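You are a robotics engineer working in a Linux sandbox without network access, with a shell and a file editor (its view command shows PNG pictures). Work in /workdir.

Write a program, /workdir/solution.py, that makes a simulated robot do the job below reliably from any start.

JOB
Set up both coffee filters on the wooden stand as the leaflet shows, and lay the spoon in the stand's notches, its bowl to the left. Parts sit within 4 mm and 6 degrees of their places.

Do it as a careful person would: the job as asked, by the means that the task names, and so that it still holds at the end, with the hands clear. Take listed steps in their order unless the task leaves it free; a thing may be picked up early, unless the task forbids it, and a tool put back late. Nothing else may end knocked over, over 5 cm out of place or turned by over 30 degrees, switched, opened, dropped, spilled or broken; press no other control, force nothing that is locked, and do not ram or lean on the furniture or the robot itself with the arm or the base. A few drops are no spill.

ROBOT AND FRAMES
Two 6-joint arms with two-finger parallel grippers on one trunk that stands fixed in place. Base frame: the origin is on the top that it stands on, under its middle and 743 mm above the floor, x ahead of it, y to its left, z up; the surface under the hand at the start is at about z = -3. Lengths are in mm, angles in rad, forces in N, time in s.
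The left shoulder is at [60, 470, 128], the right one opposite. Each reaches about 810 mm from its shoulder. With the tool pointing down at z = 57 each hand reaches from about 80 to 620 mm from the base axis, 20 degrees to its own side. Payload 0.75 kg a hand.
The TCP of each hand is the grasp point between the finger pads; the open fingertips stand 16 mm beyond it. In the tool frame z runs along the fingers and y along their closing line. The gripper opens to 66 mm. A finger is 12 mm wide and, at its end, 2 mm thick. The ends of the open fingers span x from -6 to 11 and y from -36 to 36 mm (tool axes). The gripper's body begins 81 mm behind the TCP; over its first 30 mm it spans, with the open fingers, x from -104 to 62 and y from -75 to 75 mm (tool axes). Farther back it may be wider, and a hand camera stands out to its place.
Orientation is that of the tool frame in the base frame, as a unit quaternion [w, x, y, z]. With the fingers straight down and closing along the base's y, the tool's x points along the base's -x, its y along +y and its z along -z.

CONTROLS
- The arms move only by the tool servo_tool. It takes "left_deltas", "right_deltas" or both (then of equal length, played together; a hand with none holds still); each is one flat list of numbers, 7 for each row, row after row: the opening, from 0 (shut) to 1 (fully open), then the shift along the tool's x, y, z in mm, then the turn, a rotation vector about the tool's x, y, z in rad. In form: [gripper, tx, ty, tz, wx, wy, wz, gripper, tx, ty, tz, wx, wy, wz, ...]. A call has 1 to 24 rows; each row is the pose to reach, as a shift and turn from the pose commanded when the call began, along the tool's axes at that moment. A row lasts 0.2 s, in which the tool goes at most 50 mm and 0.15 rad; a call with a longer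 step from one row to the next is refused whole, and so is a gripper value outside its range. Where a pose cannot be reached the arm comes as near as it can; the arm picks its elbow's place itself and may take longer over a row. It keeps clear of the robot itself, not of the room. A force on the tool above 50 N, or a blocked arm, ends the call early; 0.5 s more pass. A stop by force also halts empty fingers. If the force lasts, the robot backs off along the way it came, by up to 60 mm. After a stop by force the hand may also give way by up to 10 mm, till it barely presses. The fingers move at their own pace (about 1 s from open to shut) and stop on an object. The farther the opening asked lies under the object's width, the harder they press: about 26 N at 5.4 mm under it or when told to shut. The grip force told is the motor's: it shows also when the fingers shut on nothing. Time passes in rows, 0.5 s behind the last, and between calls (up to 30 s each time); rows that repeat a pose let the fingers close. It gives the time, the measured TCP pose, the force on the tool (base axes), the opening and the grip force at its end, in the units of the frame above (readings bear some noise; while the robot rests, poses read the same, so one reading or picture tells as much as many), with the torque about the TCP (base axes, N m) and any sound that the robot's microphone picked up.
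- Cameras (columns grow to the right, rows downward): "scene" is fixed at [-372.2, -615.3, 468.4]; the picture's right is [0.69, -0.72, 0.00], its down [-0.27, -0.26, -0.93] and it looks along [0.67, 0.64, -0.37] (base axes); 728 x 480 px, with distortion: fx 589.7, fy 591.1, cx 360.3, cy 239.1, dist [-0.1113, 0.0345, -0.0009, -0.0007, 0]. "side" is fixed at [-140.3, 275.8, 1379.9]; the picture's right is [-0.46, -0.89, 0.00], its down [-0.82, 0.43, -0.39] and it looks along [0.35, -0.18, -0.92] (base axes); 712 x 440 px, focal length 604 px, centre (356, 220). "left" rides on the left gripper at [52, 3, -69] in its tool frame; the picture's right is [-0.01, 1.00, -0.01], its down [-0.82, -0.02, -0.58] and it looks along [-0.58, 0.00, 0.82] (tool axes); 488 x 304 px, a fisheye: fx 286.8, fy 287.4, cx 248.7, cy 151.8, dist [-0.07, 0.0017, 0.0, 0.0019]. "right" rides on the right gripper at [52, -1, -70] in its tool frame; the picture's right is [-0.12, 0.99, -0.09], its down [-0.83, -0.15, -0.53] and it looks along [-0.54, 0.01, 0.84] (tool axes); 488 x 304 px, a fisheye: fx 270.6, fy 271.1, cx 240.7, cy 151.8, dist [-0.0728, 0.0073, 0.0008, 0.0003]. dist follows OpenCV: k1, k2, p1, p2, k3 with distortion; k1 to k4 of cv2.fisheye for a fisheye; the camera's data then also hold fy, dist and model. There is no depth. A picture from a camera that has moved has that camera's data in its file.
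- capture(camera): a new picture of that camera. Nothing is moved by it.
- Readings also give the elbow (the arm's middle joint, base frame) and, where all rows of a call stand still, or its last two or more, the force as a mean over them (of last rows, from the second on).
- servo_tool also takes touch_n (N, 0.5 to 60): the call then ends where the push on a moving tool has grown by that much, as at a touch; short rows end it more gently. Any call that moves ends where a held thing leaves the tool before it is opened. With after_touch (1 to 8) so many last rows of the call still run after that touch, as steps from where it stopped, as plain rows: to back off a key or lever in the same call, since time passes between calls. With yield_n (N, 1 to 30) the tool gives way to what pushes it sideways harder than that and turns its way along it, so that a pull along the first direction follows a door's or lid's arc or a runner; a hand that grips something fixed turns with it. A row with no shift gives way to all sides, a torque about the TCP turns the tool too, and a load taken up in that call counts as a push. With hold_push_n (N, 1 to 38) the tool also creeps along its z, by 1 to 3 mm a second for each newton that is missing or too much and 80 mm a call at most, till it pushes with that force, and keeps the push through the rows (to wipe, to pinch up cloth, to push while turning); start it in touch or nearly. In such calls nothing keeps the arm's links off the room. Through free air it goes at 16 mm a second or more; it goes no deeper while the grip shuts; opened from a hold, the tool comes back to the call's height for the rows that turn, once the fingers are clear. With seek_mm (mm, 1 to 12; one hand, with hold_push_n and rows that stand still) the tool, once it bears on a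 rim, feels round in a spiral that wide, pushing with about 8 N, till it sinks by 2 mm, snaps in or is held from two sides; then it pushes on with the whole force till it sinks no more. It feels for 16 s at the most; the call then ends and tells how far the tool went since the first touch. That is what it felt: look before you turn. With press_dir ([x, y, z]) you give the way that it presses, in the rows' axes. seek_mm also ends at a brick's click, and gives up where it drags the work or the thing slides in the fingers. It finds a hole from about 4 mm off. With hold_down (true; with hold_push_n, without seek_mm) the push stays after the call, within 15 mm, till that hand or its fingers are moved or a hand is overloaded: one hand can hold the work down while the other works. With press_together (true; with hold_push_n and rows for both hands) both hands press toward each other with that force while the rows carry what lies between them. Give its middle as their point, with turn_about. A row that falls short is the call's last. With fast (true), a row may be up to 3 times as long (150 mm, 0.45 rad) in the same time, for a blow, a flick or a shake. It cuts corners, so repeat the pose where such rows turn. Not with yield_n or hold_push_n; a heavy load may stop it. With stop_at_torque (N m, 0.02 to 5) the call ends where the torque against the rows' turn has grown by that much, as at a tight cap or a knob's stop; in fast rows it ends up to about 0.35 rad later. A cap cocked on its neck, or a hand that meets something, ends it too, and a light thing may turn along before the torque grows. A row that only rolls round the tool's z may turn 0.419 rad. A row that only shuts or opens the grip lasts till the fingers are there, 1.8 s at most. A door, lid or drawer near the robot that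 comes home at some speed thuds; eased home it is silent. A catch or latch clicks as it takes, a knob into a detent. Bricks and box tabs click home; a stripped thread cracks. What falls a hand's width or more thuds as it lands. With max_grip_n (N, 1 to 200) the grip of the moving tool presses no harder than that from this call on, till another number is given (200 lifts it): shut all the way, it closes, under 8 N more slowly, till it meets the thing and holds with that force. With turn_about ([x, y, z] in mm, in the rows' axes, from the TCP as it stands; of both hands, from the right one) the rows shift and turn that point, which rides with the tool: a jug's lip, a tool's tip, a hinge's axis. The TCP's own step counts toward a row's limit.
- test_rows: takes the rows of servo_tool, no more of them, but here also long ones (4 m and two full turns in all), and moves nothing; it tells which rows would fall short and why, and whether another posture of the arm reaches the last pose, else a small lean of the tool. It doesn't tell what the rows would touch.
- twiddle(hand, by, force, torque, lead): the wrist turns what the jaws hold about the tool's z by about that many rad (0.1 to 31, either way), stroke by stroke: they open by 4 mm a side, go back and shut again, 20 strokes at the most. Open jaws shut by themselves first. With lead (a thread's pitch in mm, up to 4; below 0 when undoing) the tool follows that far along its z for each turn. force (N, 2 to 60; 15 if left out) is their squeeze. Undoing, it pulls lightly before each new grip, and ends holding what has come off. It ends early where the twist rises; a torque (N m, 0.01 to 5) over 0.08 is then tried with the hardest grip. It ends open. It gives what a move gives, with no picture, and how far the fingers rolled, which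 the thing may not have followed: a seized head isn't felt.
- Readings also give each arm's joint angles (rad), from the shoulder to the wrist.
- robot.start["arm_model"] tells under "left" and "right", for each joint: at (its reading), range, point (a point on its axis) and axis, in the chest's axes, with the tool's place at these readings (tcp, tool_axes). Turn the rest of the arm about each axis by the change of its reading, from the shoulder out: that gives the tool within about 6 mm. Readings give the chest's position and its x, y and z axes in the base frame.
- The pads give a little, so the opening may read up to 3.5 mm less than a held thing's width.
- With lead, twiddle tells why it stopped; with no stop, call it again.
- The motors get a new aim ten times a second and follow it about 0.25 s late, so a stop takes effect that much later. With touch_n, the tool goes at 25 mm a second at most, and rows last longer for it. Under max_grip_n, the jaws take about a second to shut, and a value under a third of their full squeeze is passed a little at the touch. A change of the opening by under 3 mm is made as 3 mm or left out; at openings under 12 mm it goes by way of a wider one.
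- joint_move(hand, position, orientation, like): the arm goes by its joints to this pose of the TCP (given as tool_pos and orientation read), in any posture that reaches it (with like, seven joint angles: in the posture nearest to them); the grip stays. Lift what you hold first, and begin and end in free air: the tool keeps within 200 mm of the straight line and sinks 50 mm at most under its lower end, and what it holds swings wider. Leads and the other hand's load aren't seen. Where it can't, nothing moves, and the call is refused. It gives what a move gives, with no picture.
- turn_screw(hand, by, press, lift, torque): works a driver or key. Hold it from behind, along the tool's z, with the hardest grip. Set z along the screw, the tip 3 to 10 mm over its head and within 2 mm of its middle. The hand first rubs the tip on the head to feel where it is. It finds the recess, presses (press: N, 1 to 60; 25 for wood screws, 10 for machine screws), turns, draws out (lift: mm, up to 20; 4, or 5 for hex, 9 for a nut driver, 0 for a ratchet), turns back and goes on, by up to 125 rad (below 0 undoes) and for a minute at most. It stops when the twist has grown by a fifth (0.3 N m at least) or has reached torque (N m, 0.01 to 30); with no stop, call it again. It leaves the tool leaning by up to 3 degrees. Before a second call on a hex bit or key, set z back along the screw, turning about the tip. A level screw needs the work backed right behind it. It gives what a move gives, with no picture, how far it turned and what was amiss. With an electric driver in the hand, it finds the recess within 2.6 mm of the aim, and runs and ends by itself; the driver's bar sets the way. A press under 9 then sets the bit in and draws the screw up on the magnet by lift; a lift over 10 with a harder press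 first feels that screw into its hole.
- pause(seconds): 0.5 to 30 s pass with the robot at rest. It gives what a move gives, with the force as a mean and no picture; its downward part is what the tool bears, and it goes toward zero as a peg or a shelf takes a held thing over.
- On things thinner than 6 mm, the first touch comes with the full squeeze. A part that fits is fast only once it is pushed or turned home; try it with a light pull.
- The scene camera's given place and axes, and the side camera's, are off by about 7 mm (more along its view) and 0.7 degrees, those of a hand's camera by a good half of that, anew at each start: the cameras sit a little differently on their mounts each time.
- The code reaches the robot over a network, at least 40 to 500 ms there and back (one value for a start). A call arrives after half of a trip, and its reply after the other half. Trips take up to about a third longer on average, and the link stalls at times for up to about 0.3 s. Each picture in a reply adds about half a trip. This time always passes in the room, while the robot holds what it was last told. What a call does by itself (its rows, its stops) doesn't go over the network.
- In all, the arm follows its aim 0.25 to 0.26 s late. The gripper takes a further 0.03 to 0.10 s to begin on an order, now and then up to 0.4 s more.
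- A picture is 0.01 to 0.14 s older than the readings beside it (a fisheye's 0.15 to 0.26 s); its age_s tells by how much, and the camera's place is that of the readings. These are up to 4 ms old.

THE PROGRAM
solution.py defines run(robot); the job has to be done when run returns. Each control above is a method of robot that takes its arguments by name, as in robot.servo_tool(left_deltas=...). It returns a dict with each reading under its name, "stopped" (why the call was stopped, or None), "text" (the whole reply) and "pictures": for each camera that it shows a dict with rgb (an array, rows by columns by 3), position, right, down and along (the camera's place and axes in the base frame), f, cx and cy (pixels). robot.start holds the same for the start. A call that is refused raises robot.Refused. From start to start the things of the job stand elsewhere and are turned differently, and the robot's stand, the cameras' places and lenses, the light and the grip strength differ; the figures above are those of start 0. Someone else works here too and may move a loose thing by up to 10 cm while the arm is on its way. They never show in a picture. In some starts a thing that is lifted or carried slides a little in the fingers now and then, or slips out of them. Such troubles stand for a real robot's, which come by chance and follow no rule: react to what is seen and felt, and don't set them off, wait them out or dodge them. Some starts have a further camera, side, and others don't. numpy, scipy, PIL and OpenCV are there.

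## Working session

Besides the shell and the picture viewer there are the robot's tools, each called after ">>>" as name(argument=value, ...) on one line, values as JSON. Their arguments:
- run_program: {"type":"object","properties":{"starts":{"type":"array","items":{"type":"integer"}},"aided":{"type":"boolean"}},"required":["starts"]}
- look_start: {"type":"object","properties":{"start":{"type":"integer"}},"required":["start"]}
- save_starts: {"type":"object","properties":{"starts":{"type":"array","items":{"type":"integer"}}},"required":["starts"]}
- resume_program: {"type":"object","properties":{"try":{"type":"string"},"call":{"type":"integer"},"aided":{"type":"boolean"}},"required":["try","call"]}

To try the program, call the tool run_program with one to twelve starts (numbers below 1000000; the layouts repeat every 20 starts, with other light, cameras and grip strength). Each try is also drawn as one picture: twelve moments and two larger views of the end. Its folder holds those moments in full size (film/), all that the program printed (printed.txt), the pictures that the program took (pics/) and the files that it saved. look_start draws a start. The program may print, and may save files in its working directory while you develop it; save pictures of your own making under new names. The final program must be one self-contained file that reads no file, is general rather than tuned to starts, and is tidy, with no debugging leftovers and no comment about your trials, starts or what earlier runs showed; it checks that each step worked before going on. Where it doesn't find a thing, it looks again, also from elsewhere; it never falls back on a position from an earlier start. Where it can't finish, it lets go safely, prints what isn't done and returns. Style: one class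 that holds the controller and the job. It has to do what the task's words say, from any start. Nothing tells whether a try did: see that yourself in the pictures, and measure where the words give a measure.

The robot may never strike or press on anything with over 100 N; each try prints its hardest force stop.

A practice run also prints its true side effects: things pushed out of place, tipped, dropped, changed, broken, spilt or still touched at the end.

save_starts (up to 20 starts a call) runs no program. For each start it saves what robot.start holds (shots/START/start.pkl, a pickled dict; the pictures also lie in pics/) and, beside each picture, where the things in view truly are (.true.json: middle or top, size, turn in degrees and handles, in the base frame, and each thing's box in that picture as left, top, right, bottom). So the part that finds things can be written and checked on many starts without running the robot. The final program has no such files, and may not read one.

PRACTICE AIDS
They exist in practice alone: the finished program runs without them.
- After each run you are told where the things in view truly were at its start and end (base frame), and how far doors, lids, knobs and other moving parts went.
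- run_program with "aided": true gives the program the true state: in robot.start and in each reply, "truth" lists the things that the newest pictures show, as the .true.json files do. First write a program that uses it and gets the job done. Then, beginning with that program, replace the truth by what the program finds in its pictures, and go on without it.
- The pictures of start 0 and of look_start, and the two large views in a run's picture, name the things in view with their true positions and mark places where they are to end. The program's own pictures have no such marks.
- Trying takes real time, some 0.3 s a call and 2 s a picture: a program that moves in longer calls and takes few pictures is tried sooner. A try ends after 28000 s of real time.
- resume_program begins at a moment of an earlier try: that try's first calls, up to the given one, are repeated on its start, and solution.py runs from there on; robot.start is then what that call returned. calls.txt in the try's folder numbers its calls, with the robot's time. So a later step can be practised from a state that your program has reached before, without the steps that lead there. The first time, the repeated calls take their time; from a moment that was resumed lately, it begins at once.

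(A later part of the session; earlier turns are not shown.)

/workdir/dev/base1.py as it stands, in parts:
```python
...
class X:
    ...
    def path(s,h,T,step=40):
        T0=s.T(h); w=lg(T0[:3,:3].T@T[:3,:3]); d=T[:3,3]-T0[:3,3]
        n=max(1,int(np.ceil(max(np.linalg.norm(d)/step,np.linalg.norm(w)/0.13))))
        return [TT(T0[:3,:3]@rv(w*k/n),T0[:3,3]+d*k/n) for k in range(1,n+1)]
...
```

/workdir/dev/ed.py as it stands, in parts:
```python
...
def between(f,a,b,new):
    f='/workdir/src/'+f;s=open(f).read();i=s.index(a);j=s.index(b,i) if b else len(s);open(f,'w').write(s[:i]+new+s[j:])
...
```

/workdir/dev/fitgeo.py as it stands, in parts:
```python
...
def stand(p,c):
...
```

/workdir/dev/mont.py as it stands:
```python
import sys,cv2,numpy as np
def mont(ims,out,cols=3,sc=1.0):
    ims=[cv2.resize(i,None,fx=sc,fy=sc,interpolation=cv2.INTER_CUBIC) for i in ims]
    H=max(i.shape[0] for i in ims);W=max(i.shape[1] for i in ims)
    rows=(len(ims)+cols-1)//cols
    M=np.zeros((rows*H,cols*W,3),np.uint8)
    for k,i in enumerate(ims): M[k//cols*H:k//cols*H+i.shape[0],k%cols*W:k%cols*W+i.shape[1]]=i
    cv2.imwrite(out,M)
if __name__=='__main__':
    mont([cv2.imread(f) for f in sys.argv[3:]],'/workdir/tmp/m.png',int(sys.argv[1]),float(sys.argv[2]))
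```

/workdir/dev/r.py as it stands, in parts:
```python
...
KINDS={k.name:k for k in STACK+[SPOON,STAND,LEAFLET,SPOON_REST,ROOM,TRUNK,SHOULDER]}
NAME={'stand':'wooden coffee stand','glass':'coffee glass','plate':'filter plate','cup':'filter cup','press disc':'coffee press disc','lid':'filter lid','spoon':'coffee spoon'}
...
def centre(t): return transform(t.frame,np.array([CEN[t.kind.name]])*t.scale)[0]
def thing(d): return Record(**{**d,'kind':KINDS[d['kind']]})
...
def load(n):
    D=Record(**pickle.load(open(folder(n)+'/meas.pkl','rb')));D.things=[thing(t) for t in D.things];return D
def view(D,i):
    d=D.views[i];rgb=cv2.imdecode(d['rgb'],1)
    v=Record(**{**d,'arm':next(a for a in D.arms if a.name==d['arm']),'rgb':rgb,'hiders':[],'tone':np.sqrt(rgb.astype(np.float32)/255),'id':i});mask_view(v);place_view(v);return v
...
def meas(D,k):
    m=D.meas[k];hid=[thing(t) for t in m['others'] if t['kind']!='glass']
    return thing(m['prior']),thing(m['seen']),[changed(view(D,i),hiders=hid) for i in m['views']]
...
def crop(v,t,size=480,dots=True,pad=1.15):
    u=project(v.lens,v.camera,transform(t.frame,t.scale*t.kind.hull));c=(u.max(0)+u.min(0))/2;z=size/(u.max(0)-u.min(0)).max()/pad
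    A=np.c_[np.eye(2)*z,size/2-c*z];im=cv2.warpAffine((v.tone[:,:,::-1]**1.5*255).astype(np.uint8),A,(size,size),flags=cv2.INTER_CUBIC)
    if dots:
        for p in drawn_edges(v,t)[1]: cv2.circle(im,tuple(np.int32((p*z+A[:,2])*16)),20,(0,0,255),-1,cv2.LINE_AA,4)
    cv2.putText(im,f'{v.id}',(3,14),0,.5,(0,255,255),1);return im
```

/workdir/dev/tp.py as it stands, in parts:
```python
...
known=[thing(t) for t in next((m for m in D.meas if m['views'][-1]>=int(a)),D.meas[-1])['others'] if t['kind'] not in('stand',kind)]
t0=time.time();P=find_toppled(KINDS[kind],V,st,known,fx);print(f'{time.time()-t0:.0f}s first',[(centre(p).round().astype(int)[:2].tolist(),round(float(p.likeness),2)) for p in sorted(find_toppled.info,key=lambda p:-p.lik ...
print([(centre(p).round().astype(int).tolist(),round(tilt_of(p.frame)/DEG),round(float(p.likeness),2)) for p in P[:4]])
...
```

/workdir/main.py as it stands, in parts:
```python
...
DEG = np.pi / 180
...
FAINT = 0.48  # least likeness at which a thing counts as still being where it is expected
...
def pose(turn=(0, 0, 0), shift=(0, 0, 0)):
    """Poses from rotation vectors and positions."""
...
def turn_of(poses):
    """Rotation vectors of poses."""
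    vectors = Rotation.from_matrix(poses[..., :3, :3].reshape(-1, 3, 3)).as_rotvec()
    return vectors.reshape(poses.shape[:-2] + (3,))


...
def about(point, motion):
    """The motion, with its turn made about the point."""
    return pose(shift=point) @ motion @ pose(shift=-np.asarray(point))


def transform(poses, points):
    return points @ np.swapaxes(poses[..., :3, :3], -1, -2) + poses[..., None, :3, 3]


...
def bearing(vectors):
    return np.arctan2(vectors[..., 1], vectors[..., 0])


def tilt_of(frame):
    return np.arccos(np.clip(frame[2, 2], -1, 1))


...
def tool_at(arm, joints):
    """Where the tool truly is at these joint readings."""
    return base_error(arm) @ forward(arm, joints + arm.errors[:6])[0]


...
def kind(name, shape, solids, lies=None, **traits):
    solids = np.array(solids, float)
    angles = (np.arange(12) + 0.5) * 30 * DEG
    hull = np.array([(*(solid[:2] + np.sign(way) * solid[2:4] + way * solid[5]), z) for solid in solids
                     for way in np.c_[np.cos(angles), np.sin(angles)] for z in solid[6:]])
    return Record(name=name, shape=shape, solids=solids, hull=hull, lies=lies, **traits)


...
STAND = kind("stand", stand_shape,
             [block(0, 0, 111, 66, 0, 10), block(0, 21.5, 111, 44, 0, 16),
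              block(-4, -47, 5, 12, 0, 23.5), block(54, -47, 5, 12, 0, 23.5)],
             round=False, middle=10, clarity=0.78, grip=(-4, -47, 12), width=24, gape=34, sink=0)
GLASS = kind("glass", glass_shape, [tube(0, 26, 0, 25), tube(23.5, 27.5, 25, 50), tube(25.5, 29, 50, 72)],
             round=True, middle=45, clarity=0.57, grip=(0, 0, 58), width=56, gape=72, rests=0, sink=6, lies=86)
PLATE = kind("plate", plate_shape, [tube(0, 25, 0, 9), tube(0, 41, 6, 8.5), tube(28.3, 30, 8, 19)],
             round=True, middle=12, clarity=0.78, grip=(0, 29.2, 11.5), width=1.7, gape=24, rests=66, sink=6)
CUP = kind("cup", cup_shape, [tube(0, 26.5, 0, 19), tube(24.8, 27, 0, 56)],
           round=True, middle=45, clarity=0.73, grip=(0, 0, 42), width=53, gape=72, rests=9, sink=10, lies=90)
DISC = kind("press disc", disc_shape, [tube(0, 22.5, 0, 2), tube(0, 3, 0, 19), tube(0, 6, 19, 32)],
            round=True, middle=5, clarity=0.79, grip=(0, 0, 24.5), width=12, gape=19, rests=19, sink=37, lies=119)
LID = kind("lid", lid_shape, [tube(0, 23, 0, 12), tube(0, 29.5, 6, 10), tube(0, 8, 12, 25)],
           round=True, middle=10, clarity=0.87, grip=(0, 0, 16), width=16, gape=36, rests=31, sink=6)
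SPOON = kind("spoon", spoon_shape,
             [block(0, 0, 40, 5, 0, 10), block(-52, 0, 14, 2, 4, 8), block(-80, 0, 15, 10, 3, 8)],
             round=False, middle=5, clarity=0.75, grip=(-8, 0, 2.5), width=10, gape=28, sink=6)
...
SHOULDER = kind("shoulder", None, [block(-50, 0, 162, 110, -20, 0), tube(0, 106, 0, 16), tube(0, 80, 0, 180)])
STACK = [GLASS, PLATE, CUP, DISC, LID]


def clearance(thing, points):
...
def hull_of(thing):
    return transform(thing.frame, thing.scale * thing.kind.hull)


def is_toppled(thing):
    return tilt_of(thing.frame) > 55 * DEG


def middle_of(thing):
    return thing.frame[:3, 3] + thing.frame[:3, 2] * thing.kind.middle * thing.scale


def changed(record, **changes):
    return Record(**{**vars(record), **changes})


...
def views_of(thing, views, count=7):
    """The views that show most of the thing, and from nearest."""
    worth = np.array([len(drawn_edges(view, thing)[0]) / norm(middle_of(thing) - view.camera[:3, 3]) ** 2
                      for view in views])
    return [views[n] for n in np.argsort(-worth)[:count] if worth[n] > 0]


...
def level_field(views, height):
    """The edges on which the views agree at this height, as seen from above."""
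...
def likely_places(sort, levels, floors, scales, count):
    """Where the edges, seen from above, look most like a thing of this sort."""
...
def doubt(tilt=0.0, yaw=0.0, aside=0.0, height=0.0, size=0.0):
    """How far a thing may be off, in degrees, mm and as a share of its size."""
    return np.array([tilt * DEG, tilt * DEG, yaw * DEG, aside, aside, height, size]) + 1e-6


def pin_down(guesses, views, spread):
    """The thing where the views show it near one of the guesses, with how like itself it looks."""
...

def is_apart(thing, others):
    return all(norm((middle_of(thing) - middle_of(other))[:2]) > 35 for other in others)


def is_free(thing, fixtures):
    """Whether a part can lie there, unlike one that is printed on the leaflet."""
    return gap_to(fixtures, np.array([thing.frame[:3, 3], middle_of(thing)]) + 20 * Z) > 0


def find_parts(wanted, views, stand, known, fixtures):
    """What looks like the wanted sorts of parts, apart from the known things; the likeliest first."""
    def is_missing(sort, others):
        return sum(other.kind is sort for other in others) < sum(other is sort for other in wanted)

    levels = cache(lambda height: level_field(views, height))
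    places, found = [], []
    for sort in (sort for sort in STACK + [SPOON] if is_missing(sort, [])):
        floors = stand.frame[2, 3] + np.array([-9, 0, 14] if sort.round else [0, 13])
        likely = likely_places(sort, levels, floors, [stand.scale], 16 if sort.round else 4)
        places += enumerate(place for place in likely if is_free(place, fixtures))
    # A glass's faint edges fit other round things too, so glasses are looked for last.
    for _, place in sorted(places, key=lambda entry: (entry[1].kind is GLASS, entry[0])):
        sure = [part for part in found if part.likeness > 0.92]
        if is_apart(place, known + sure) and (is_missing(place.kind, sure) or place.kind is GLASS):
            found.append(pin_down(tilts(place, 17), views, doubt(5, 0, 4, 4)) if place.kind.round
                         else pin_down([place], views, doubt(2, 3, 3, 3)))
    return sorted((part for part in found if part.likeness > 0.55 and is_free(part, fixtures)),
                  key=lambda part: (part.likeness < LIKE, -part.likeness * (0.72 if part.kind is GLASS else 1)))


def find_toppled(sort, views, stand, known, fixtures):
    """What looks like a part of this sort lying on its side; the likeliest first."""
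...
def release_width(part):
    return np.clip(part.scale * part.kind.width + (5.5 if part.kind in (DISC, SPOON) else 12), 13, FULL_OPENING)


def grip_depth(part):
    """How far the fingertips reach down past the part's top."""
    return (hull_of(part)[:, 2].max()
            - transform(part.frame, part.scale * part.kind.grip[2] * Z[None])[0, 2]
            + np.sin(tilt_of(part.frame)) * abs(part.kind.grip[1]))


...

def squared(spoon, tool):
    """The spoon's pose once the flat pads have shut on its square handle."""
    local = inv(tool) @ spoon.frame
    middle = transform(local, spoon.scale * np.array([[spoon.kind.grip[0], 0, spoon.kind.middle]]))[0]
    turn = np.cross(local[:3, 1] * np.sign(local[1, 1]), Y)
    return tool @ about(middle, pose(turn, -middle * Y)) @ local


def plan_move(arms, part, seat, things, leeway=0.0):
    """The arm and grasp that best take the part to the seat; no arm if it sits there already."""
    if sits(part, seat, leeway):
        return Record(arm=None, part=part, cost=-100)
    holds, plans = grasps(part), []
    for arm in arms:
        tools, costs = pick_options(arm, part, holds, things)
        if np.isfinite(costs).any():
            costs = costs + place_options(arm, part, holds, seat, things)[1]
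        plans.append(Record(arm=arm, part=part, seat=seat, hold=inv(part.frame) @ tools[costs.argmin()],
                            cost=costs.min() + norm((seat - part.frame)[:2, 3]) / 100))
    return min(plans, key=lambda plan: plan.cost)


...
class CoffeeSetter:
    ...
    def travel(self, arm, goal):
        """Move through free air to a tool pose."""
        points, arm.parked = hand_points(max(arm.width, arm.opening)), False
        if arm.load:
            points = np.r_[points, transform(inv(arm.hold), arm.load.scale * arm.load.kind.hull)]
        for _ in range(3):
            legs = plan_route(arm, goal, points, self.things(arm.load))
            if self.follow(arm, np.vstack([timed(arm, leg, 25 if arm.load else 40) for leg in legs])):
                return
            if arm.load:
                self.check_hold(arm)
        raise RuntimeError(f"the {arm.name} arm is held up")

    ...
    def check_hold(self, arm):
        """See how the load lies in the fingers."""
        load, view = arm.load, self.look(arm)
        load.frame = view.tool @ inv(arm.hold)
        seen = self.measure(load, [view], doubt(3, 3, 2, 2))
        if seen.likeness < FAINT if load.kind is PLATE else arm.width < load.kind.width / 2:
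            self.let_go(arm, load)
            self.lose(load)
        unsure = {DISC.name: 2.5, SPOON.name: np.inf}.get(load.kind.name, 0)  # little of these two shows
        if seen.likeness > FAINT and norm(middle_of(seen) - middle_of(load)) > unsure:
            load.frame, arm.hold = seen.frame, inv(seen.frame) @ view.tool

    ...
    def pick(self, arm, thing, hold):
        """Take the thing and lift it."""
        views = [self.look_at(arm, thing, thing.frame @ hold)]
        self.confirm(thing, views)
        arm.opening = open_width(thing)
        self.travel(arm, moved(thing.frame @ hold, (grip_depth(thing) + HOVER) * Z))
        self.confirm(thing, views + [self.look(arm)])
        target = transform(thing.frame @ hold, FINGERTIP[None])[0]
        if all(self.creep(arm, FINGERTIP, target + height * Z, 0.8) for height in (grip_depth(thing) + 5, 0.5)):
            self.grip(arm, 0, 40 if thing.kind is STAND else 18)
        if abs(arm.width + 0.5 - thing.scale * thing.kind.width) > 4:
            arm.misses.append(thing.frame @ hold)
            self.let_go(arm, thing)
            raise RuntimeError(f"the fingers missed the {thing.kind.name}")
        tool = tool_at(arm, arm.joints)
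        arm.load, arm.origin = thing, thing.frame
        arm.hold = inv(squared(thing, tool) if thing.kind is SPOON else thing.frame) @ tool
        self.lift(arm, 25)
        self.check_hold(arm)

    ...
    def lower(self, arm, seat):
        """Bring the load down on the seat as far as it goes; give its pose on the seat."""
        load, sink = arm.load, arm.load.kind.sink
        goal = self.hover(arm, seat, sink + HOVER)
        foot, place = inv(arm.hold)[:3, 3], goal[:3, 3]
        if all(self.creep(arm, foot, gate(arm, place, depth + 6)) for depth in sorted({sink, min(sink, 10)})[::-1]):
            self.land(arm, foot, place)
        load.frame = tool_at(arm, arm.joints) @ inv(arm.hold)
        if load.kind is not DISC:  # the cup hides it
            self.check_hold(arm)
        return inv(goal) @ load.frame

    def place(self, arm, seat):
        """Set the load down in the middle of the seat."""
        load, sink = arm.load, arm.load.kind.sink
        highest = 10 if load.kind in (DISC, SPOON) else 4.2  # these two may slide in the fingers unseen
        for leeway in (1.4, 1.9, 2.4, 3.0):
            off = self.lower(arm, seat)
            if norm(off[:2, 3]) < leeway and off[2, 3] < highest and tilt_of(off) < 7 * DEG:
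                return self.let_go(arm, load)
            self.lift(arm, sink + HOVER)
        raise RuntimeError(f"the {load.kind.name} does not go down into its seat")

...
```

View /workdir/tmp/m.png

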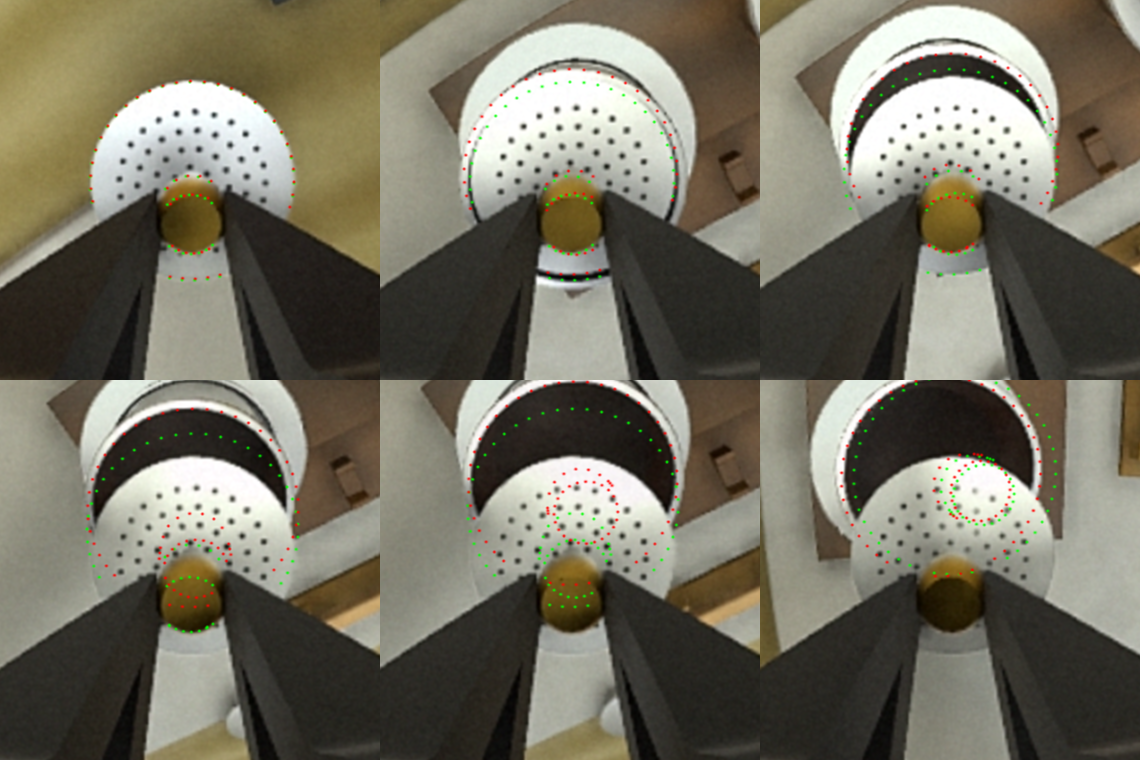

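```bash
cd /workdir/dev; cat > sl2.py <<'E'
from r import *
# true slides between consecutive in-hand looks, in the tool frame
for f in sorted(glob.glob('/workdir/runs/02[5679]_*')+glob.glob('/workdir/runs/03*_*')):
    n=f"{int(f[14:17])}_{f.split('start')[-1]}"
    try: D=load(n)
    except Exception as e: continue
    last=None
    for k,m in enumerate(D.meas):
        if not m['held']:
            if m['prior']['kind']!='stand' and len(m['views'])>1: last=None
            continue
        d=D.views[m['views'][-1]];arm=next(a for a in D.arms if a.name==d['arm']);tool=tool_at(arm,d['joints']);p,s=thing(m['prior']),thing(m['seen'])
        T=[t for t in d['truth'] or [] if t['name']==NAME[p.kind.name]]
        if not T: continue
        T=min(T,key=lambda t:norm(centre(p)-t['centre']));loc=transform(inv(tool),np.array([T['centre']],float))[0]
        if last is not None and last[1]==p.kind.name and 3.6<norm(loc-last[0])<30:
            print(n,m['views'][-1],p.kind.name[-5:],'true',loc-last[0],'seen',(centre(s)-centre(p))@tool[:3,:3],'rot',turn_of(s.frame@inv(p.frame))@tool[:3,:3]/DEG,f'like {s.likeness:.2f} down',-tool[2,:3].round(2)*10)
        last=(loc,p.kind.name)
E
python3 sl2.py | sed 's/  */ /g;s/\[ /[/g' | awk '{print}' | head -50
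```

```text
25_11 52 plate true [1.5 -4.5 0.1] seen [-0.3 1.4 0.3] rot [3.1 4.3 0.3] like 0.93 down [-0.9 -0. 10. ]
25_11 85 disc true [-6.3 0.5 0.7] seen [0.8 -0.3 -0.5] rot [0.1 -0.8 0. ] like 0.86 down [1.2 0.2 9.9]
25_11 91 disc true [-3.7 -0.6 3.3] seen [-0.2 0.6 -0.4] rot [2.1 2.2 -0.6] like 0.93 down [2.5 0.1 9.7]
25_11 109 lid true [0.9 -8.1 1. ] seen [-0.2 -0.3 0.3] rot [-0.4 -0.8 0.2] like 0.83 down [4.5 0. 8.9]
25_11 119 spoon true [-1.4 6.9 3.2] seen [-0.2 0.5 2.6] rot [6. -1.7 -0.9] like 1.08 down [2.2 -3.5 9.1]
25_13 60 plate true [0.3 6.5 1.8] seen [1.1 0.8 -1.1] rot [-0. -0.1 -0. ] like 0.95 down [-0.9 -0.4 10. ]
25_13 90 disc true [-3. 3.3 -0.2] seen [-0. -0.3 0.4] rot [-2.2 -0.3 -0. ] like 0.82 down [0.1 -0.6 10. ]
25_13 121 spoon true [-3.8 4.4 -1.1] seen [-0.1 0.3 0. ] rot [-1.3 0.2 -0.2] like 1.12 down [-1.1 2.7 9.5]
25_6 65 plate true [-7.6 0.6 -0.2] seen [0.8 -0.5 -0.1] rot [-1. -2. -0.1] like 1.03 down [-0.2 -0.3 10. ]
25_6 74 plate true [0.2 -6. -1.7] seen [0.1 -0.4 0.9] rot [0.7 0.2 -0.2] like 0.99 down [2.5 -0.3 9.7]
25_6 83 cup true [-6.5 -1.8 -0.3] seen [1.1 0.2 -0.7] rot [-0.3 1.9 -0. ] like 0.91 down [-0.4 0.1 10. ]
25_6 99 disc true [-4.9 -1.8 1. ] seen [0.7 0. -1.5] rot [-0.1 1.3 0.1] like 0.94 down [1.6 -0.3 9.9]
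25_6 101 disc true [4.2 3.4 -0.2] seen [0.7 -0.1 -0.6] rot [-0.4 -1.9 0.1] like 0.71 down [1.6 -0. 9.9]
25_6 116 lid true [-2.7 3.2 0.1] seen [0.1 0.1 -0.1] rot [1.3 0.3 -0.1] like 0.89 down [1. 0.2 10. ]
25_6 136 spoon true [-5.6 7.1 -2.6] seen [1.4 0.2 -1.4] rot [-0.5 0.9 -0.1] like 1.10 down [-1.2 3.5 9.3]
25_9 62 plate true [2. -2.5 -2.3] seen [0.1 0.1 -0.3] rot [-0. 0.1 0. ] like 0.93 down [3.3 0. 9.4]
25_9 94 disc true [-7. -0.6 1.1] seen [0.3 -0. -0.1] rot [0. -0.4 -0. ] like 0.82 down [4.5 -0. 8.9]
25_9 110 disc true [-6. 2.4 4.5] seen [1.9 -0.3 -0.6] rot [0.3 -1.4 -0.1] like 0.72 down [4.6 0.1 8.9]
25_9 144 spoon true [1.6 6.5 1.5] seen [-0.4 -0.2 1.2] rot [-0.1 -0.5 -0.1] like 1.01 down [2.5 -3.5 9. ]
26_11 80 disc true [-7.8 -2.6 2.1] seen [0.1 0. 1. ] rot [-0.2 2.7 -0. ] like 0.89 down [1.1 0.1 9.9]
26_11 87 disc true [-3.5 0. 2.9] seen [0.2 -0.1 -0.1] rot [0. 0.9 -0. ] like 1.06 down [2.5 0.2 9.7]
26_11 112 lid true [0.2 -7.8 0.9] seen [0.2 0.2 -0.7] rot [-0.4 0.1 0.2] like 0.84 down [4. 0.1 9.1]
26_11 120 spoon true [-1.8 7.2 2.6] seen [-2.7 0.5 1.5] rot [-0.7 1. 0.2] like 0.97 down [2.3 -3.5 9.1]
26_12 37 stand true [3.1 2.2 0.5] seen [-0.1 -0. 0.1] rot [0. -0.1 -0. ] like 1.17 down [-1.2 0. 9.9]
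26_14 112 lid true [-4. -5.6 0.7] seen [0.2 0.1 -0.1] rot [0.1 -0.3 -0. ] like 0.81 down [0.9 0. 10. ]
26_14 119 spoon true [5.6 3.6 0.7] seen [-4.3 0.7 1. ] rot [0.6 1.5 0.4] like 1.01 down [2.1 -3.3 9.2]
26_16 148 lid true [3.9 0.4 0.1] seen [-0.1 -0.1 -0.2] rot [-0.2 0.4 0.1] like 0.92 down [2.5 -0.2 9.7]
26_17 58 plate true [-4.6 9.7 3.2] seen [0.5 1.2 3.5] rot [-0.2 -2.5 -0. ] like 0.93 down [0.5 -0. 10. ]
26_18 59 plate true [-4.6 -0.3 -0.7] seen [0.1 -1. -0.6] rot [-0.6 2.2 0. ] like 1.07 down [0.4 0.1 10. ]
26_18 94 cup true [2.9 -2.3 0.8] seen [-0. -0. -0.] rot [-0. -0.1 0. ] like 1.07 down [2.2 -0.1 9.8]
26_18 122 lid true [-3.6 -1.8 -0.3] seen [0. -0. 0.] rot [0.3 0.2 0.1] like 0.89 down [-2.3 0.3 9.7]
26_18 129 spoon true [-1.6 -5.4 -1.6] seen [-1.2 -0.1 -1.3] rot [2.1 2.5 -0.7] like 0.88 down [1.2 -4.2 9. ]
27_19 126 spoon true [-1.4 -4.1 0.4] seen [-2.1 -0.5 -2.4] rot [1.8 2.5 -1.2] like 0.88 down [2.4 -3.3 9.1]
27_20 108 glass true [6.8 7.5 0. ] seen [0.3 0. -0.3] rot [-0. 0.4 -0. ] like 1.50 down [-1.3 0.3 9.9]
27_21 51 plate true [-1. 4. -0.1] seen [0. 0.1 1.3] rot [-1.6 -1.3 0. ] like 1.05 down [-0. 0.2 10. ]
27_21 105 spoon true [1. 3.8 -1.4] seen [1.2 0.5 -1.1] rot [-2.5 0.4 0.1] like 0.98 down [0.2 4.2 9.1]
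27_23 44 glass true [-2.6 -3.4 0.7] seen [0.1 -0.1 -0.2] rot [0.2 0.1 0. ] like 1.44 down [-1. -0.3 9.9]
27_25 44 glass true [5.1 -0.2 -0.5] seen [-0.2 0.1 0.5] rot [-0.1 -0. -0. ] like 1.02 down [-0.2 0.3 10. ]
27_25 52 plate true [4.9 0.4 1.6] seen [0.4 -0.8 -0.9] rot [-0.5 -0.4 0. ] like 1.02 down [-0. -0.1 10. ]
27_25 107 spoon true [3.6 5.8 1.2] seen [-2.1 0.8 3.8] rot [-2.2 -1.4 0.6] like 0.97 down [1.1 -4.2 9. ]
27_27 61 plate true [5.2 7.1 1.2] seen [1.7 -0.8 -0.3] rot [0.2 -1.4 -0. ] like 0.88 down [1.4 -0.1 9.9]
27_27 64 plate true [4. -2.4 -0.4] seen [-0.4 -0.1 1. ] rot [-0.8 0.9 0.1] like 0.82 down [1.3 0.1 9.9]
27_27 71 cup true [-3.1 4.2 -0.4] seen [-0. 0. 0.] rot [0.1 -0.3 -0. ] like 0.99 down [2.2 -0. 9.7]
27_27 74 cup true [5.5 -0.1 -0.7] seen [0.3 0.1 0.3] rot [-0.5 -0.2 0.1] like 0.98 down [2.4 0.1 9.7]
27_27 83 cup true [-1.6 3.2 1. ] seen [0.1 -0. -0.6] rot [0.1 -0.2 -0. ] like 0.99 down [2.2 -0.1 9.8]
27_27 91 disc true [3. 4.3 1.4] seen [0.1 0.8 -0.9] rot [0.7 0.5 -0.2] like 0.93 down [2.5 -0.1 9.7]
27_27 98 disc true [3.3 1.2 1. ] seen [1.6 -1. -2.1] rot [0.9 0.4 -0.3] like 1.09 down [2.6 0.4 9.6]
27_27 275 lid true [4.9 -1.6 -2.3] seen [-0.2 -0.1 0.2] rot [-2. -0.7 0.8] like 0.87 down [3.8 -0.4 9.2]
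27_27 290 spoon true [-6.1 10.8 -2.1] seen [0.2 0.3 0.2] rot [2.7 0. 0.3] like 0.99 down [-1.1 3.3 9.4]
27_28 45 glass true [-1.4 3.6 1.3] seen [0.1 0.2 -1.1] rot [0.3 1.1 -0.1] like 1.05 down [4.4 -0. 9. ]
```

```bash
cd /workdir/dev; sed -i "s/3.6<norm(loc-last\[0\])<30:/norm(centre(s)-centre(p))>2.5 and p.kind is not SPOON and (p.kind is not PLATE or norm(centre(s)-centre(p))>4) and s.likeness>.48 and n!='30_43':/; s/'true',loc-last\[0\],//" sl2.py; python3 sl2.py | sed 's/  */ /g;s/\[ /[/g' | head -40
```

```text
25_11 37 glass seen [-0.8 -0.1 2.6] rot [0.2 -0.9 -0. ] like 1.22 down [0.1 -0.1 10. ]
26_19 232 disc seen [-0.7 -0. 3.1] rot [-0.9 4.3 -0. ] like 0.81 down [-0.3 0.1 10. ]
27_23 127 disc seen [1. -1. -2.8] rot [0.8 -0.5 -0.2] like 0.88 down [2.1 0. 9.8]
27_27 98 disc seen [1.6 -1. -2.1] rot [0.9 0.4 -0.3] like 1.09 down [2.6 0.4 9.6]
27_30 110 disc seen [2.2 0.1 -3. ] rot [-0. 0.1 0. ] like 1.06 down [-4.6 -0.1 8.9]
27_39 112 disc seen [-0.3 0.7 2.5] rot [-0.1 3.1 -0. ] like 0.98 down [-0.1 0.1 10. ]
29_24 99 lid seen [-0.3 0.1 2.8] rot [0.2 -0.1 0. ] like 0.88 down [-1.4 -0.1 9.9]
29_24 106 lid seen [0.6 -0. 6. ] rot [-0.3 -0.8 0. ] like 0.92 down [1.1 0.1 9.9]
29_36 151 lid seen [1.4 -0. 5.8] rot [-0. 0.2 0. ] like 1.06 down [2.4 -0.2 9.7]
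29_44 149 glass seen [1. -0.4 -2.5] rot [0.8 -2.3 0. ] like 1.12 down [-0. 0.1 10. ]
29_48 97 disc seen [-1.7 -0.5 2.4] rot [-0.9 1. 0.6] like 0.73 down [5.6 -0.1 8.3]
29_48 98 disc seen [1.6 0.1 -2.1] rot [0.1 -1.1 -0. ] like 0.83 down [5.7 -0.1 8.2]
29_50 111 disc seen [2. 0. -2.6] rot [-0. -0.9 0. ] like 1.03 down [-4.7 0.2 8.8]
29_50 133 disc seen [3.3 1.1 -3.7] rot [0.1 1. 0.1] like 1.00 down [-5.4 -0.1 8.4]
30_41 37 glass seen [-0.1 -0.4 -6.4] rot [0.9 4.6 -0. ] like 0.91 down [-0.2 0.1 10. ]
30_42 92 disc seen [2.1 1.1 -1.8] rot [1.2 0.6 -0.5] like 0.85 down [3.2 0.3 9.5]
30_42 100 disc seen [2.5 -0.1 -1.7] rot [-0.7 -1.1 -0.1] like 0.91 down [-2.5 0.3 9.7]
30_49 60 plate seen [0.7 2. -4.5] rot [-2.9 0.9 1.3] like 0.86 down [3.9 -0.7 9.2]
30_57 37 glass seen [0.3 0. -7.4] rot [-0.7 3.1 0.1] like 0.94 down [1.3 -0. 9.9]
30_57 87 disc seen [0.6 1.1 3.8] rot [-1.8 1.3 0.3] like 1.03 down [1.1 -0.1 9.9]
```

```bash
cd /workdir; grep -B4 -A6 "meas glass \[37\]" runs/030_start41/log.txt | sed 's/  */ /g' | cut -c1-100; cd dev; cat > dc.py <<'E'
from r import *
R=[]
for f in sorted(glob.glob('/workdir/runs/02[79]_*')+glob.glob('/workdir/runs/03*_*')):
    D=load(f"{int(f[14:17])}_{f.split('start')[-1]}")
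    for a,m in zip(D.meas,D.meas[1:]):
        if m['held'] and not a['held'] and a['prior']['kind']==m['prior']['kind']==sys.argv[1] and m['seen']['likeness']>.9:
            d=D.views[m['views'][-1]];tool=tool_at(next(a for a in D.arms if a.name==d['arm']),d['joints']);p,s=(inv(tool)@m[k]['frame'] for k in('prior','seen'))
            g=24.5*m['prior']['scale'];R.append([p[1,3],p[1,3]+g*p[1,2],-g*p[1,2],s[1,3],s[1,3]+g*s[1,2],*(s-p)[[0,2],3]])
R=np.array(R);np.set_printoptions(precision=2);print(len(R),'sd foot,knob,lean | seen foot, knob | dx dz',R.std(0),R.mean(0));print('seen foot ~ knob, lean',np.linalg.lstsq(R[:,1:3],R[:,3],rcond=None)[0],'resid none/centre/both',[(R[:,3]-x).std().round(2) for x in(R[:,0],R[:,2],0)])
E
python3 dc.py "press disc"
```

```text
 136 creep 7 from [ -0.5 -0.4 -17.8] to [ 0.4 0.3 -0.5] j3 125
 137 grip 0 -> 52.0 16.1 [-0.5 -0.1 -1.1]
 138 lift 25 n1 went [ 0.1 0.2 25.5]
 140 meas glass [36] like 0.82 d [-0.2 0.6 -0.3] tilt 0.1>0.3
 144 meas glass [37] like 0.91 d [0.9 0.2 6.3] tilt 0.9>5.5
 147 meas glass [38] like 1.03 d [-0.6 -0.5 0.4] tilt 0.3>1.5
 147 meas stand [38] like 0.82 d [-0.1 -0.1 0.3] tilt 0.0>0.0
 155 creep 8 from [ 0.7 2. -16.2] to [0.5 0.2 1.7] j3 93
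 161 land 6 off [-0.3 0.2 0.3] [-2.1, -3.3, 1.3]
 163 meas glass [39] like 1.26 d [-0.1 0.1 0.1] tilt 0.9>0.9
 163 LOWERED glass [-0.8 0.5 0.4] tilt 0.9
57 sd foot,knob,lean | seen foot, knob | dx dz [0.8  0.54 0.4  0.48 0.18 0.52 0.66] [ 0.05 -0.07  0.12  0.34  0.31 -0.03  0.08]
seen foot ~ knob, lean [-0.05  1.16] resid none/centre/both [np.float64(0.58), np.float64(0.27), np.float64(0.48)]
```

```bash
cd /workdir && python3 - <<'E'
import sys; sys.path.insert(0,'dev'); from ed import *
between(P,"def squared(","def plan_move",'''def clamped(part, tool):
    """The part's pose once the pads have shut: midway between them, and a square handle flat against them."""
    local, (along, _, height) = inv(tool) @ part.frame, part.kind.grip
    middle = transform(local, part.scale * np.array([[along, 0, max(height, part.kind.middle)]]))[0]
    turn = np.cross(local[:3, 1] * np.sign(local[1, 1]), Y) * (not part.kind.round)
    return tool @ about(middle, pose(turn, -middle * Y)) @ local


''')
sub(C,"inv(squared(thing, tool) if thing.kind is SPOON else thing.frame)","inv(clamped(thing, tool) if thing.kind in SLIGHT else thing.frame)")
sub(F,"STACK = [GLASS, PLATE, CUP, DISC, LID]\n","STACK = [GLASS, PLATE, CUP, DISC, LID]\nSLIGHT = [DISC, SPOON]  # too little of these shows between the fingers to be measured there\n")
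between(C,"        unsure = {DISC.name","            load.frame, arm.hold = seen.frame","        if seen.likeness > FAINT and load.kind not in SLIGHT:\n")
sub(C,'''        load.frame = tool_at(arm, arm.joints) @ inv(arm.hold)
        if load.kind is not DISC:  # the cup hides it
            self.check_hold(arm)
''','''        self.check_hold(arm)
''')
sub(C,"highest = 10 if load.kind in (DISC, SPOON) else 4.2  # these two may slide in the fingers unseen","highest = 10 if load.kind in SLIGHT else 4.2  # allows for a slide in the fingers that is not seen")
sub(P,"(5.5 if part.kind in (DISC, SPOON) else 12)","(5.5 if part.kind in SLIGHT else 12)")
sub(N,"        floors = stand.frame[2, 3] + np.array([-9, 0, 14] if sort.round else [0, 13])\n","        floors = [stand.frame[2, 3] + rise for rise in ((-9, 0, 14) if sort.round else (0, 13))] + tops[-1:]\n")
sub(N,"    places, found = [], []\n","    places, found, tops = [], [], sorted(hull_of(thing)[:, 2].max() for thing in known)\n")
E
./mk dev/log.py; cd dev; cat > fl.py <<'E'
from r import *
n,kind,a,b=sys.argv[1:5]
D=load(n);V=[view(D,i) for i in range(int(a),int(b))];st=next(t for t in D.things if t.kind is STAND);fx=[t for t in D.things if t.kind.name in('trunk','shoulder','leaflet','table and wall')]
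print({(tuple(t['centre']),t.get('tilt')) for v in V for t in v.truth if t['name']==NAME[kind]})
known=[thing(t) for t in [m for m in D.meas if m['views'][-1]<int(a) and m['prior']['kind']==kind][-1]['others'] if t['kind']!='stand']
t0=time.time();P=find_parts([KINDS[kind]],V,st,known,fx);print(f'{time.time()-t0:.0f}s',[(centre(p).round().astype(int).tolist(),round(tilt_of(p.frame)/DEG),round(float(p.likeness),2)) for p in P[:4]])
E
python3 fl.py 30_43 "press disc" 119 151 | tail -2; python3 fl.py 30_43 "press disc" 112 117 | tail -1; python3 fl.py 30_43 "press disc" 110 117 | tail -1; cd ..; grep -n "disc\|DONE" runs/030_start70/log.txt | sed 's/  */ /g;s/press //;s/^[0-9]*://' | cut -c1-90 | tail -32
```

```text
{((391.0, 73.0, 166.0), 0), ((403.0, -63.0, 127.0), 0)}
14s []
4s []
5s []
 364 DONE glass [57.5 17.2 9.4] tilt 0.1 calls 51
 431 DONE glass [-54.6 18.3 9.1] tilt 0.0 calls 67
 480 DONE plate [57.2 16.8 74.4] tilt 1.1 calls 49
 545 DONE plate [-55.1 17.3 74. ] tilt 0.8 calls 65
 600 DONE cup [56.1 18.2 85.5] tilt 0.2 calls 55
 675 DONE cup [-54.3 18.2 85.6] tilt 0.4 calls 75
 675 PICK disc right [381.4 95.5 7.6] tilt 1 polar [ 60.4 645.7 47.1 -0.3 -0.5 -27.6]
 680 meas disc [120] like 0.87 d [-1.1 -2.2 0.5] tilt 0.6>0.7
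 683 meas disc [120, 121] like 0.88 d [ 1.4 2.3 -1.9] tilt 0.7>0.3
 701 meas disc [122] like 0.96 d [-0. -0.3 0.2] tilt 1.5>1.5
 706 meas disc [123] like 0.83 d [-0.6 -1. 0.8] tilt 0.5>0.6
 752 LOWERED disc [-2. -0.3 0.7] tilt 1.4
 757 meas disc [124] like 0.82 d [-0.3 -0.9 0.5] tilt 0.0>0.4
 781 LOWERED disc [ 0.1 -0.4 1. ] tilt 1.8
 791 meas disc [125, 126] like 1.04 d [ 0.1 -1.2 -0.1] tilt 0.0>0.5
 791 DONE disc [-53.9 18.1 103.9] tilt 0.5 calls 116
 791 PICK disc right [130.2 224.6 -2.4] tilt 0 polar [ 84.4 686.4 33.3 170.6 0. 35.1]
 796 meas disc [127] like 1.17 d [-0.5 -1. -0.4] tilt 0.1>0.5
 799 meas disc [127, 128] like 1.14 d [ 0.1 -0.1 0.1] tilt 0.5>0.6
 814 meas disc [129] like 1.11 d [ 0.8 -0. -0.5] tilt 1.4>1.5
 824 meas disc [130] like 1.00 d [ 0.3 -0.4 -1.6] tilt 2.1>2.5
 868 LOWERED disc [1.3 0.6 1.8] tilt 1.4
 879 meas disc [131] like 1.03 d [-0.5 -0.8 -1.5] tilt 0.7>2.1
 910 LOWERED disc [-0.7 0.4 2.5] tilt 1.5
 922 meas disc [132, 133] like 1.08 d [-0.7 0.9 0.4] tilt 0.0>0.8
 922 DONE disc [ 55.2 17.2 104.4] tilt 0.8 calls 131
1001 DONE lid [ 56.1 16.9 134.3] tilt 0.2 calls 55
1104 DONE lid [-54. 17.8 134.5] tilt 0.3 calls 103
1170 DONE spoon [ 25.3 -47.2 18.1] tilt 0.6 calls 66
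```

```bash
cd /workdir/dev; cat > tr.py <<'E'
from r import *
D=load(sys.argv[1]);last={}
for i,v in enumerate(D.views):
    if not int(sys.argv[2])<=i<int(sys.argv[3]): continue
    for t in v['truth'] or []:
        if t['name'] in NAME.values() and (t['centre'][2]>80 or 'stand' in t['name']):
            k=(t['name'].split()[-1],int(t['centre'][1]>float(sys.argv[4])))
            if k in last and 0<norm(np.subtract(last[k],t['centre']))<10 or k not in last: print(i,v['call'],*k,*np.int32(t['centre']),end=' | ')
            last[k]=t['centre']
print([ (t['centre'],t['yaw'],t['size']) for t in D.end if 'stand' in t['name']])
E
python3 tr.py 30_70 124 999 -135
cat > t1.py <<'E'
from r import *
D=load('30_43');V=[view(D,i) for i in range(110,151)];st=next(t for t in D.things if t.kind is STAND)
S=next(t for t in D.end if 'stand' in t['name']);off=centre(st)-S['centre']
g=Record(kind=DISC,scale=st.scale,frame=pose(shift=np.array([391,73,166-17])+off));s=pin_down([g],V,doubt(3,0,3,3));print(s.likeness,centre(s)-centre(g))
mont([crop(v,s,200,pad=1.8) for v in views_of(s,V,10)],'/workdir/tmp/m.png',5)
E
python3 t1.py
```

```text
124 757 stand 1 371 -134 17 | 124 757 plate 1 392 -85 85 | 124 757 cup 1 392 -85 110 | 124 757 plate 0 381 -188 85 | 124 757 cup 0 382 -187 110 | 124 757 disc 1 393 -86 174 | 130 824 disc 0 383 -186 173 | 131 879 stand 1 371 -133 17 | 131 879 disc 0 385 -185 176 | 131 879 plate 0 381 -187 85 | 131 879 cup 0 380 -188 110 | 132 917 cup 1 393 -85 110 | 132 917 plate 0 382 -186 85 | 132 917 cup 0 381 -186 110 | 143 974 lid 0 381 -188 170 | 145 997 lid 0 382 -186 142 | 150 1034 lid 1 391 -85 155 | 152 1059 plate 1 393 -85 85 | 152 1059 cup 1 393 -86 110 | 152 1059 disc 1 394 -87 117 | 153 1091 lid 1 392 -85 142 | 153 1091 disc 1 394 -86 116 | 154 1100 plate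 1 393 -86 85 | 154 1100 lid 1 393 -85 142 | 154 1100 disc 1 394 -87 117 | [([371.0, -133.0, 17.0], -96.0, [203.0, 120.0, 22.0])]
0.902895351047746 [-1.3 -0.1  0.6]
```

View /workdir/tmp/m.png

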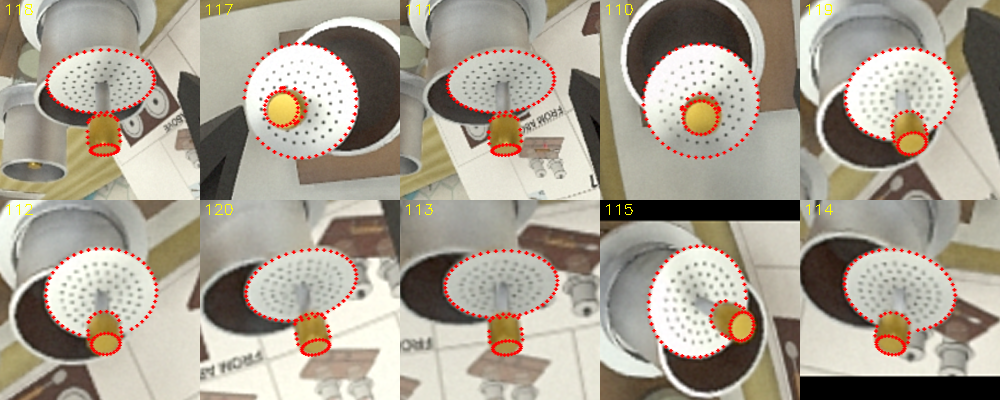

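```bash
cd /workdir && python3 - <<'E'
import sys; sys.path.insert(0,'dev'); from ed import *
between(N,"def is_apart(","def is_free",'''def is_apart(thing, others):
    """Whether the thing lies beside the others, or else on top of a tall one."""
    return all(norm((middle_of(thing) - middle_of(other))[:2]) > 35
               or thing.frame[2, 3] > max(top_of(other) - 8, 50) for other in others)


''')
sub(N,"sorted(hull_of(thing)[:, 2].max() for thing in known)","sorted(map(top_of, known))")
sub(F,"def is_toppled(","def top_of(thing):\n    return hull_of(thing)[:, 2].max()\n\n\ndef is_toppled(")
sub(P,"""    return (hull_of(part)[:, 2].max()
            - transform(""","    return (top_of(part) - transform(")
E
./mk dev/log.py; cd dev; python3 fl.py 30_43 "press disc" 119 151 | tail -1; python3 fl.py 30_43 "press disc" 112 117 | tail -1;  python3 fl.py 29_44 glass 45 77 | tail -2
cat > t2.py <<'E'
from r import *
D=load('29_44');V=[view(D,i) for i in range(38,77)];st=next(t for t in D.things if t.kind is STAND)
S=next(t for t in D.end if 'stand' in t['name']);off=centre(st)-S['centre']
print([(v.id,*np.int32(t['centre']).tolist(),t['yaw'],t['tilt']) for v in V for t in v.truth if t['name']==NAME['glass'] and t['tilt']>40][::2])
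T=[t for v in V for t in v.truth if t['name']==NAME['glass'] and t['tilt']>40][-1]
G=[Record(kind=GLASS,scale=st.scale,frame=pose(y*DEG*Z,np.array(T['centre'])+off)@pose(86*DEG*X)@pose(shift=-36*st.scale*Z)) for y in range(0,360,20)]
R=[pin_down([g],V[7:],doubt(3,8,5,4)) for g in G];print([round(float(r.likeness),2) for r in R]);s=max(R,key=lambda r:r.likeness)
mont([crop(v,s,200,pad=1.5,dots=k%2) for k,v in enumerate(views_of(s,V,10))],'/workdir/tmp/m.png',5)
E
python3 t2.py
```

```text
13s [([391, 74, 166], 0, 0.9)]
2s [([390, 74, 166], 0, 0.94)]
{((186.0, 206.0, 43.0), 0), ((187.0, -256.0, 33.0), 87)}
14s [([64, 272, 113], 22, 0.58)]
[(38, 187, -256, 33, -41.0, 87), (40, 187, -256, 33, -41.0, 87), (42, 187, -256, 33, -41.0, 87), (44, 187, -256, 33, -41.0, 87), (46, 187, -256, 33, -41.0, 87), (48, 187, -256, 33, -41.0, 87), (50, 187, -256, 33, -41.0, 87), (52, 187, -256, 33, -41.0, 87), (54, 187, -256, 33, -41.0, 87), (56, 187, -256, 33, -41.0, 87), (58, 187, -256, 33, -41.0, 87), (60, 187, -256, 33, -41.0, 87), (62, 187, -256, 33, -41.0, 87), (64, 187, -256, 33, -41.0, 87), (66, 187, -256, 33, -41.0, 87), (68, 187, -256, 33, -41.0, 87), (70, 187, -256, 33, -41.0, 87), (72, 187, -256, 33, -41.0, 87), (74, 187, -256, 33, -41.0, 87), (76, 187, -256, 33, -41.0, 87)]
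[0.36, 0.41, 0.23, 0.4, 0.05, 0.1, 0.15, 0.16, 0.15, 0.11, 0.11, 0.41, 0.2, 0.14, 0.73, 0.73, 0.72, 0.74]
```

View /workdir/tmp/m.png

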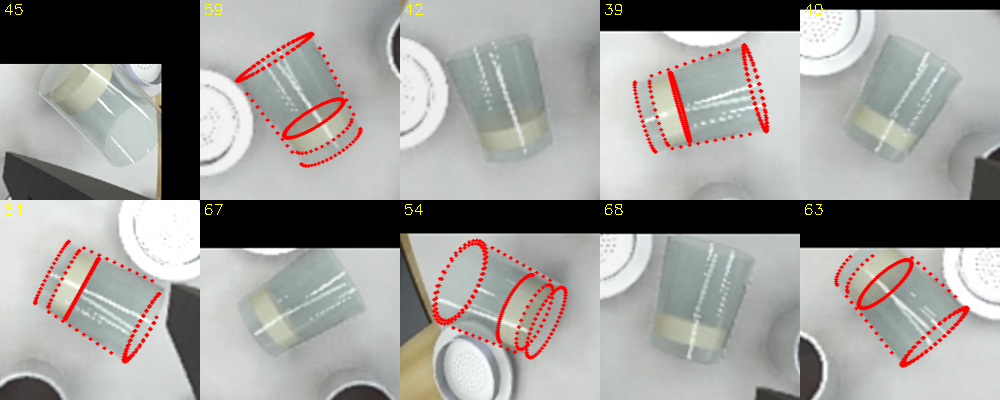

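```bash
cd /workdir; cd dev; cat > t3.py <<'E'
from r import *
D=load('29_44');st=next(t for t in D.things if t.kind is STAND);fx=[t for t in D.things if t.kind.name in('trunk','shoulder','leaflet','table and wall')]
known=[thing(t) for t in [m for m in D.meas if m['views'][-1]<38 and m['prior']['kind']=='glass'][-1]['others'] if t['kind']!='stand']
for a,b in((38,43),(45,77),(77,109)):
    V=[view(D,i) for i in range(a,b)]
    t0=time.time();P=find_toppled(GLASS,V,st,known,fx);print(f'{time.time()-t0:.0f}s first',[(*centre(p).round().astype(int)[:2].tolist(),round(bearing(p.frame[:3,2])/DEG),round(float(p.likeness),2)) for p in sorted(find_toppled.info,key=lambda p:-p.likeness)[:5]])
    print('  ',[(centre(p).round().astype(int).tolist(),round(bearing(p.frame[:3,2])/DEG),round(float(p.likeness),2)) for p in P[:4]])
    lie=pose(86*DEG*X,26.5*Z)@pose(shift=-36*Z)
    sort=Record(round=False,shape=lambda eye:[np.c_[transform(lie,e[:,:3]),e[:,3:]@lie[:3,:3].T] for e in GLASS.shape(transform(inv(lie),eye[None])[0])])
    t0=time.time();L=likely_places(sort,cache(lambda h:level_field(V,h)),st.frame[2,3]+np.array([-9,0]),[st.scale],40)
    L=[changed(p,kind=GLASS,frame=p.frame@lie) for p in L];L=[p for p in L if is_apart(p,known) and is_free(p,fx)]
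    print(f'  level {time.time()-t0:.0f}s',[(*centre(p).round().astype(int)[:2].tolist(),round(bearing(p.frame[:3,2])/DEG),round(float(p.first),2)) for p in L[:5]],[k for k,p in enumerate(L) if norm(centre(p)[:2]-(187,-256))<20])
E
python3 t3.py
```

```text
20s first [(331, -56, -15, 0.91), (187, -271, -45, 0.9), (315, -24, -15, 0.9), (339, -96, 0, 0.9), (323, 32, -15, 0.87)]
   [([319, -16, 11], -5, 0.58)]
  level 4s [(313, -104, -6, 0.21), (357, -92, -12, 0.2), (185, -275, -54, 0.2), (343, -296, 180, 0.19), (317, -48, -12, 0.19)] [2, 10]
52s first [(203, -480, 0, 0.94), (339, -296, 0, 0.91), (579, 569, -30, 0.87), (525, 583, 150, 0.86), (325, -560, 165, 0.84)]
   []
  level 12s [(311, -90, -6, 0.22), (129, -48, -6, 0.22), (357, -96, -6, 0.22), (79, -30, 162, 0.21), (345, -270, 174, 0.19)] [27]
47s first [(579, 569, -30, 1.06), (283, 480, 0, 0.96), (148, -337, 90, 0.91), (571, 521, -30, 0.86), (339, -104, -15, 0.86)]
   [([146, -380, 28], -94, 0.56)]
  level 12s [(83, -22, 168, 0.22), (319, -92, -6, 0.2), (321, -54, -6, 0.2), (359, -94, -6, 0.2), (351, -250, 174, 0.19)] []
```

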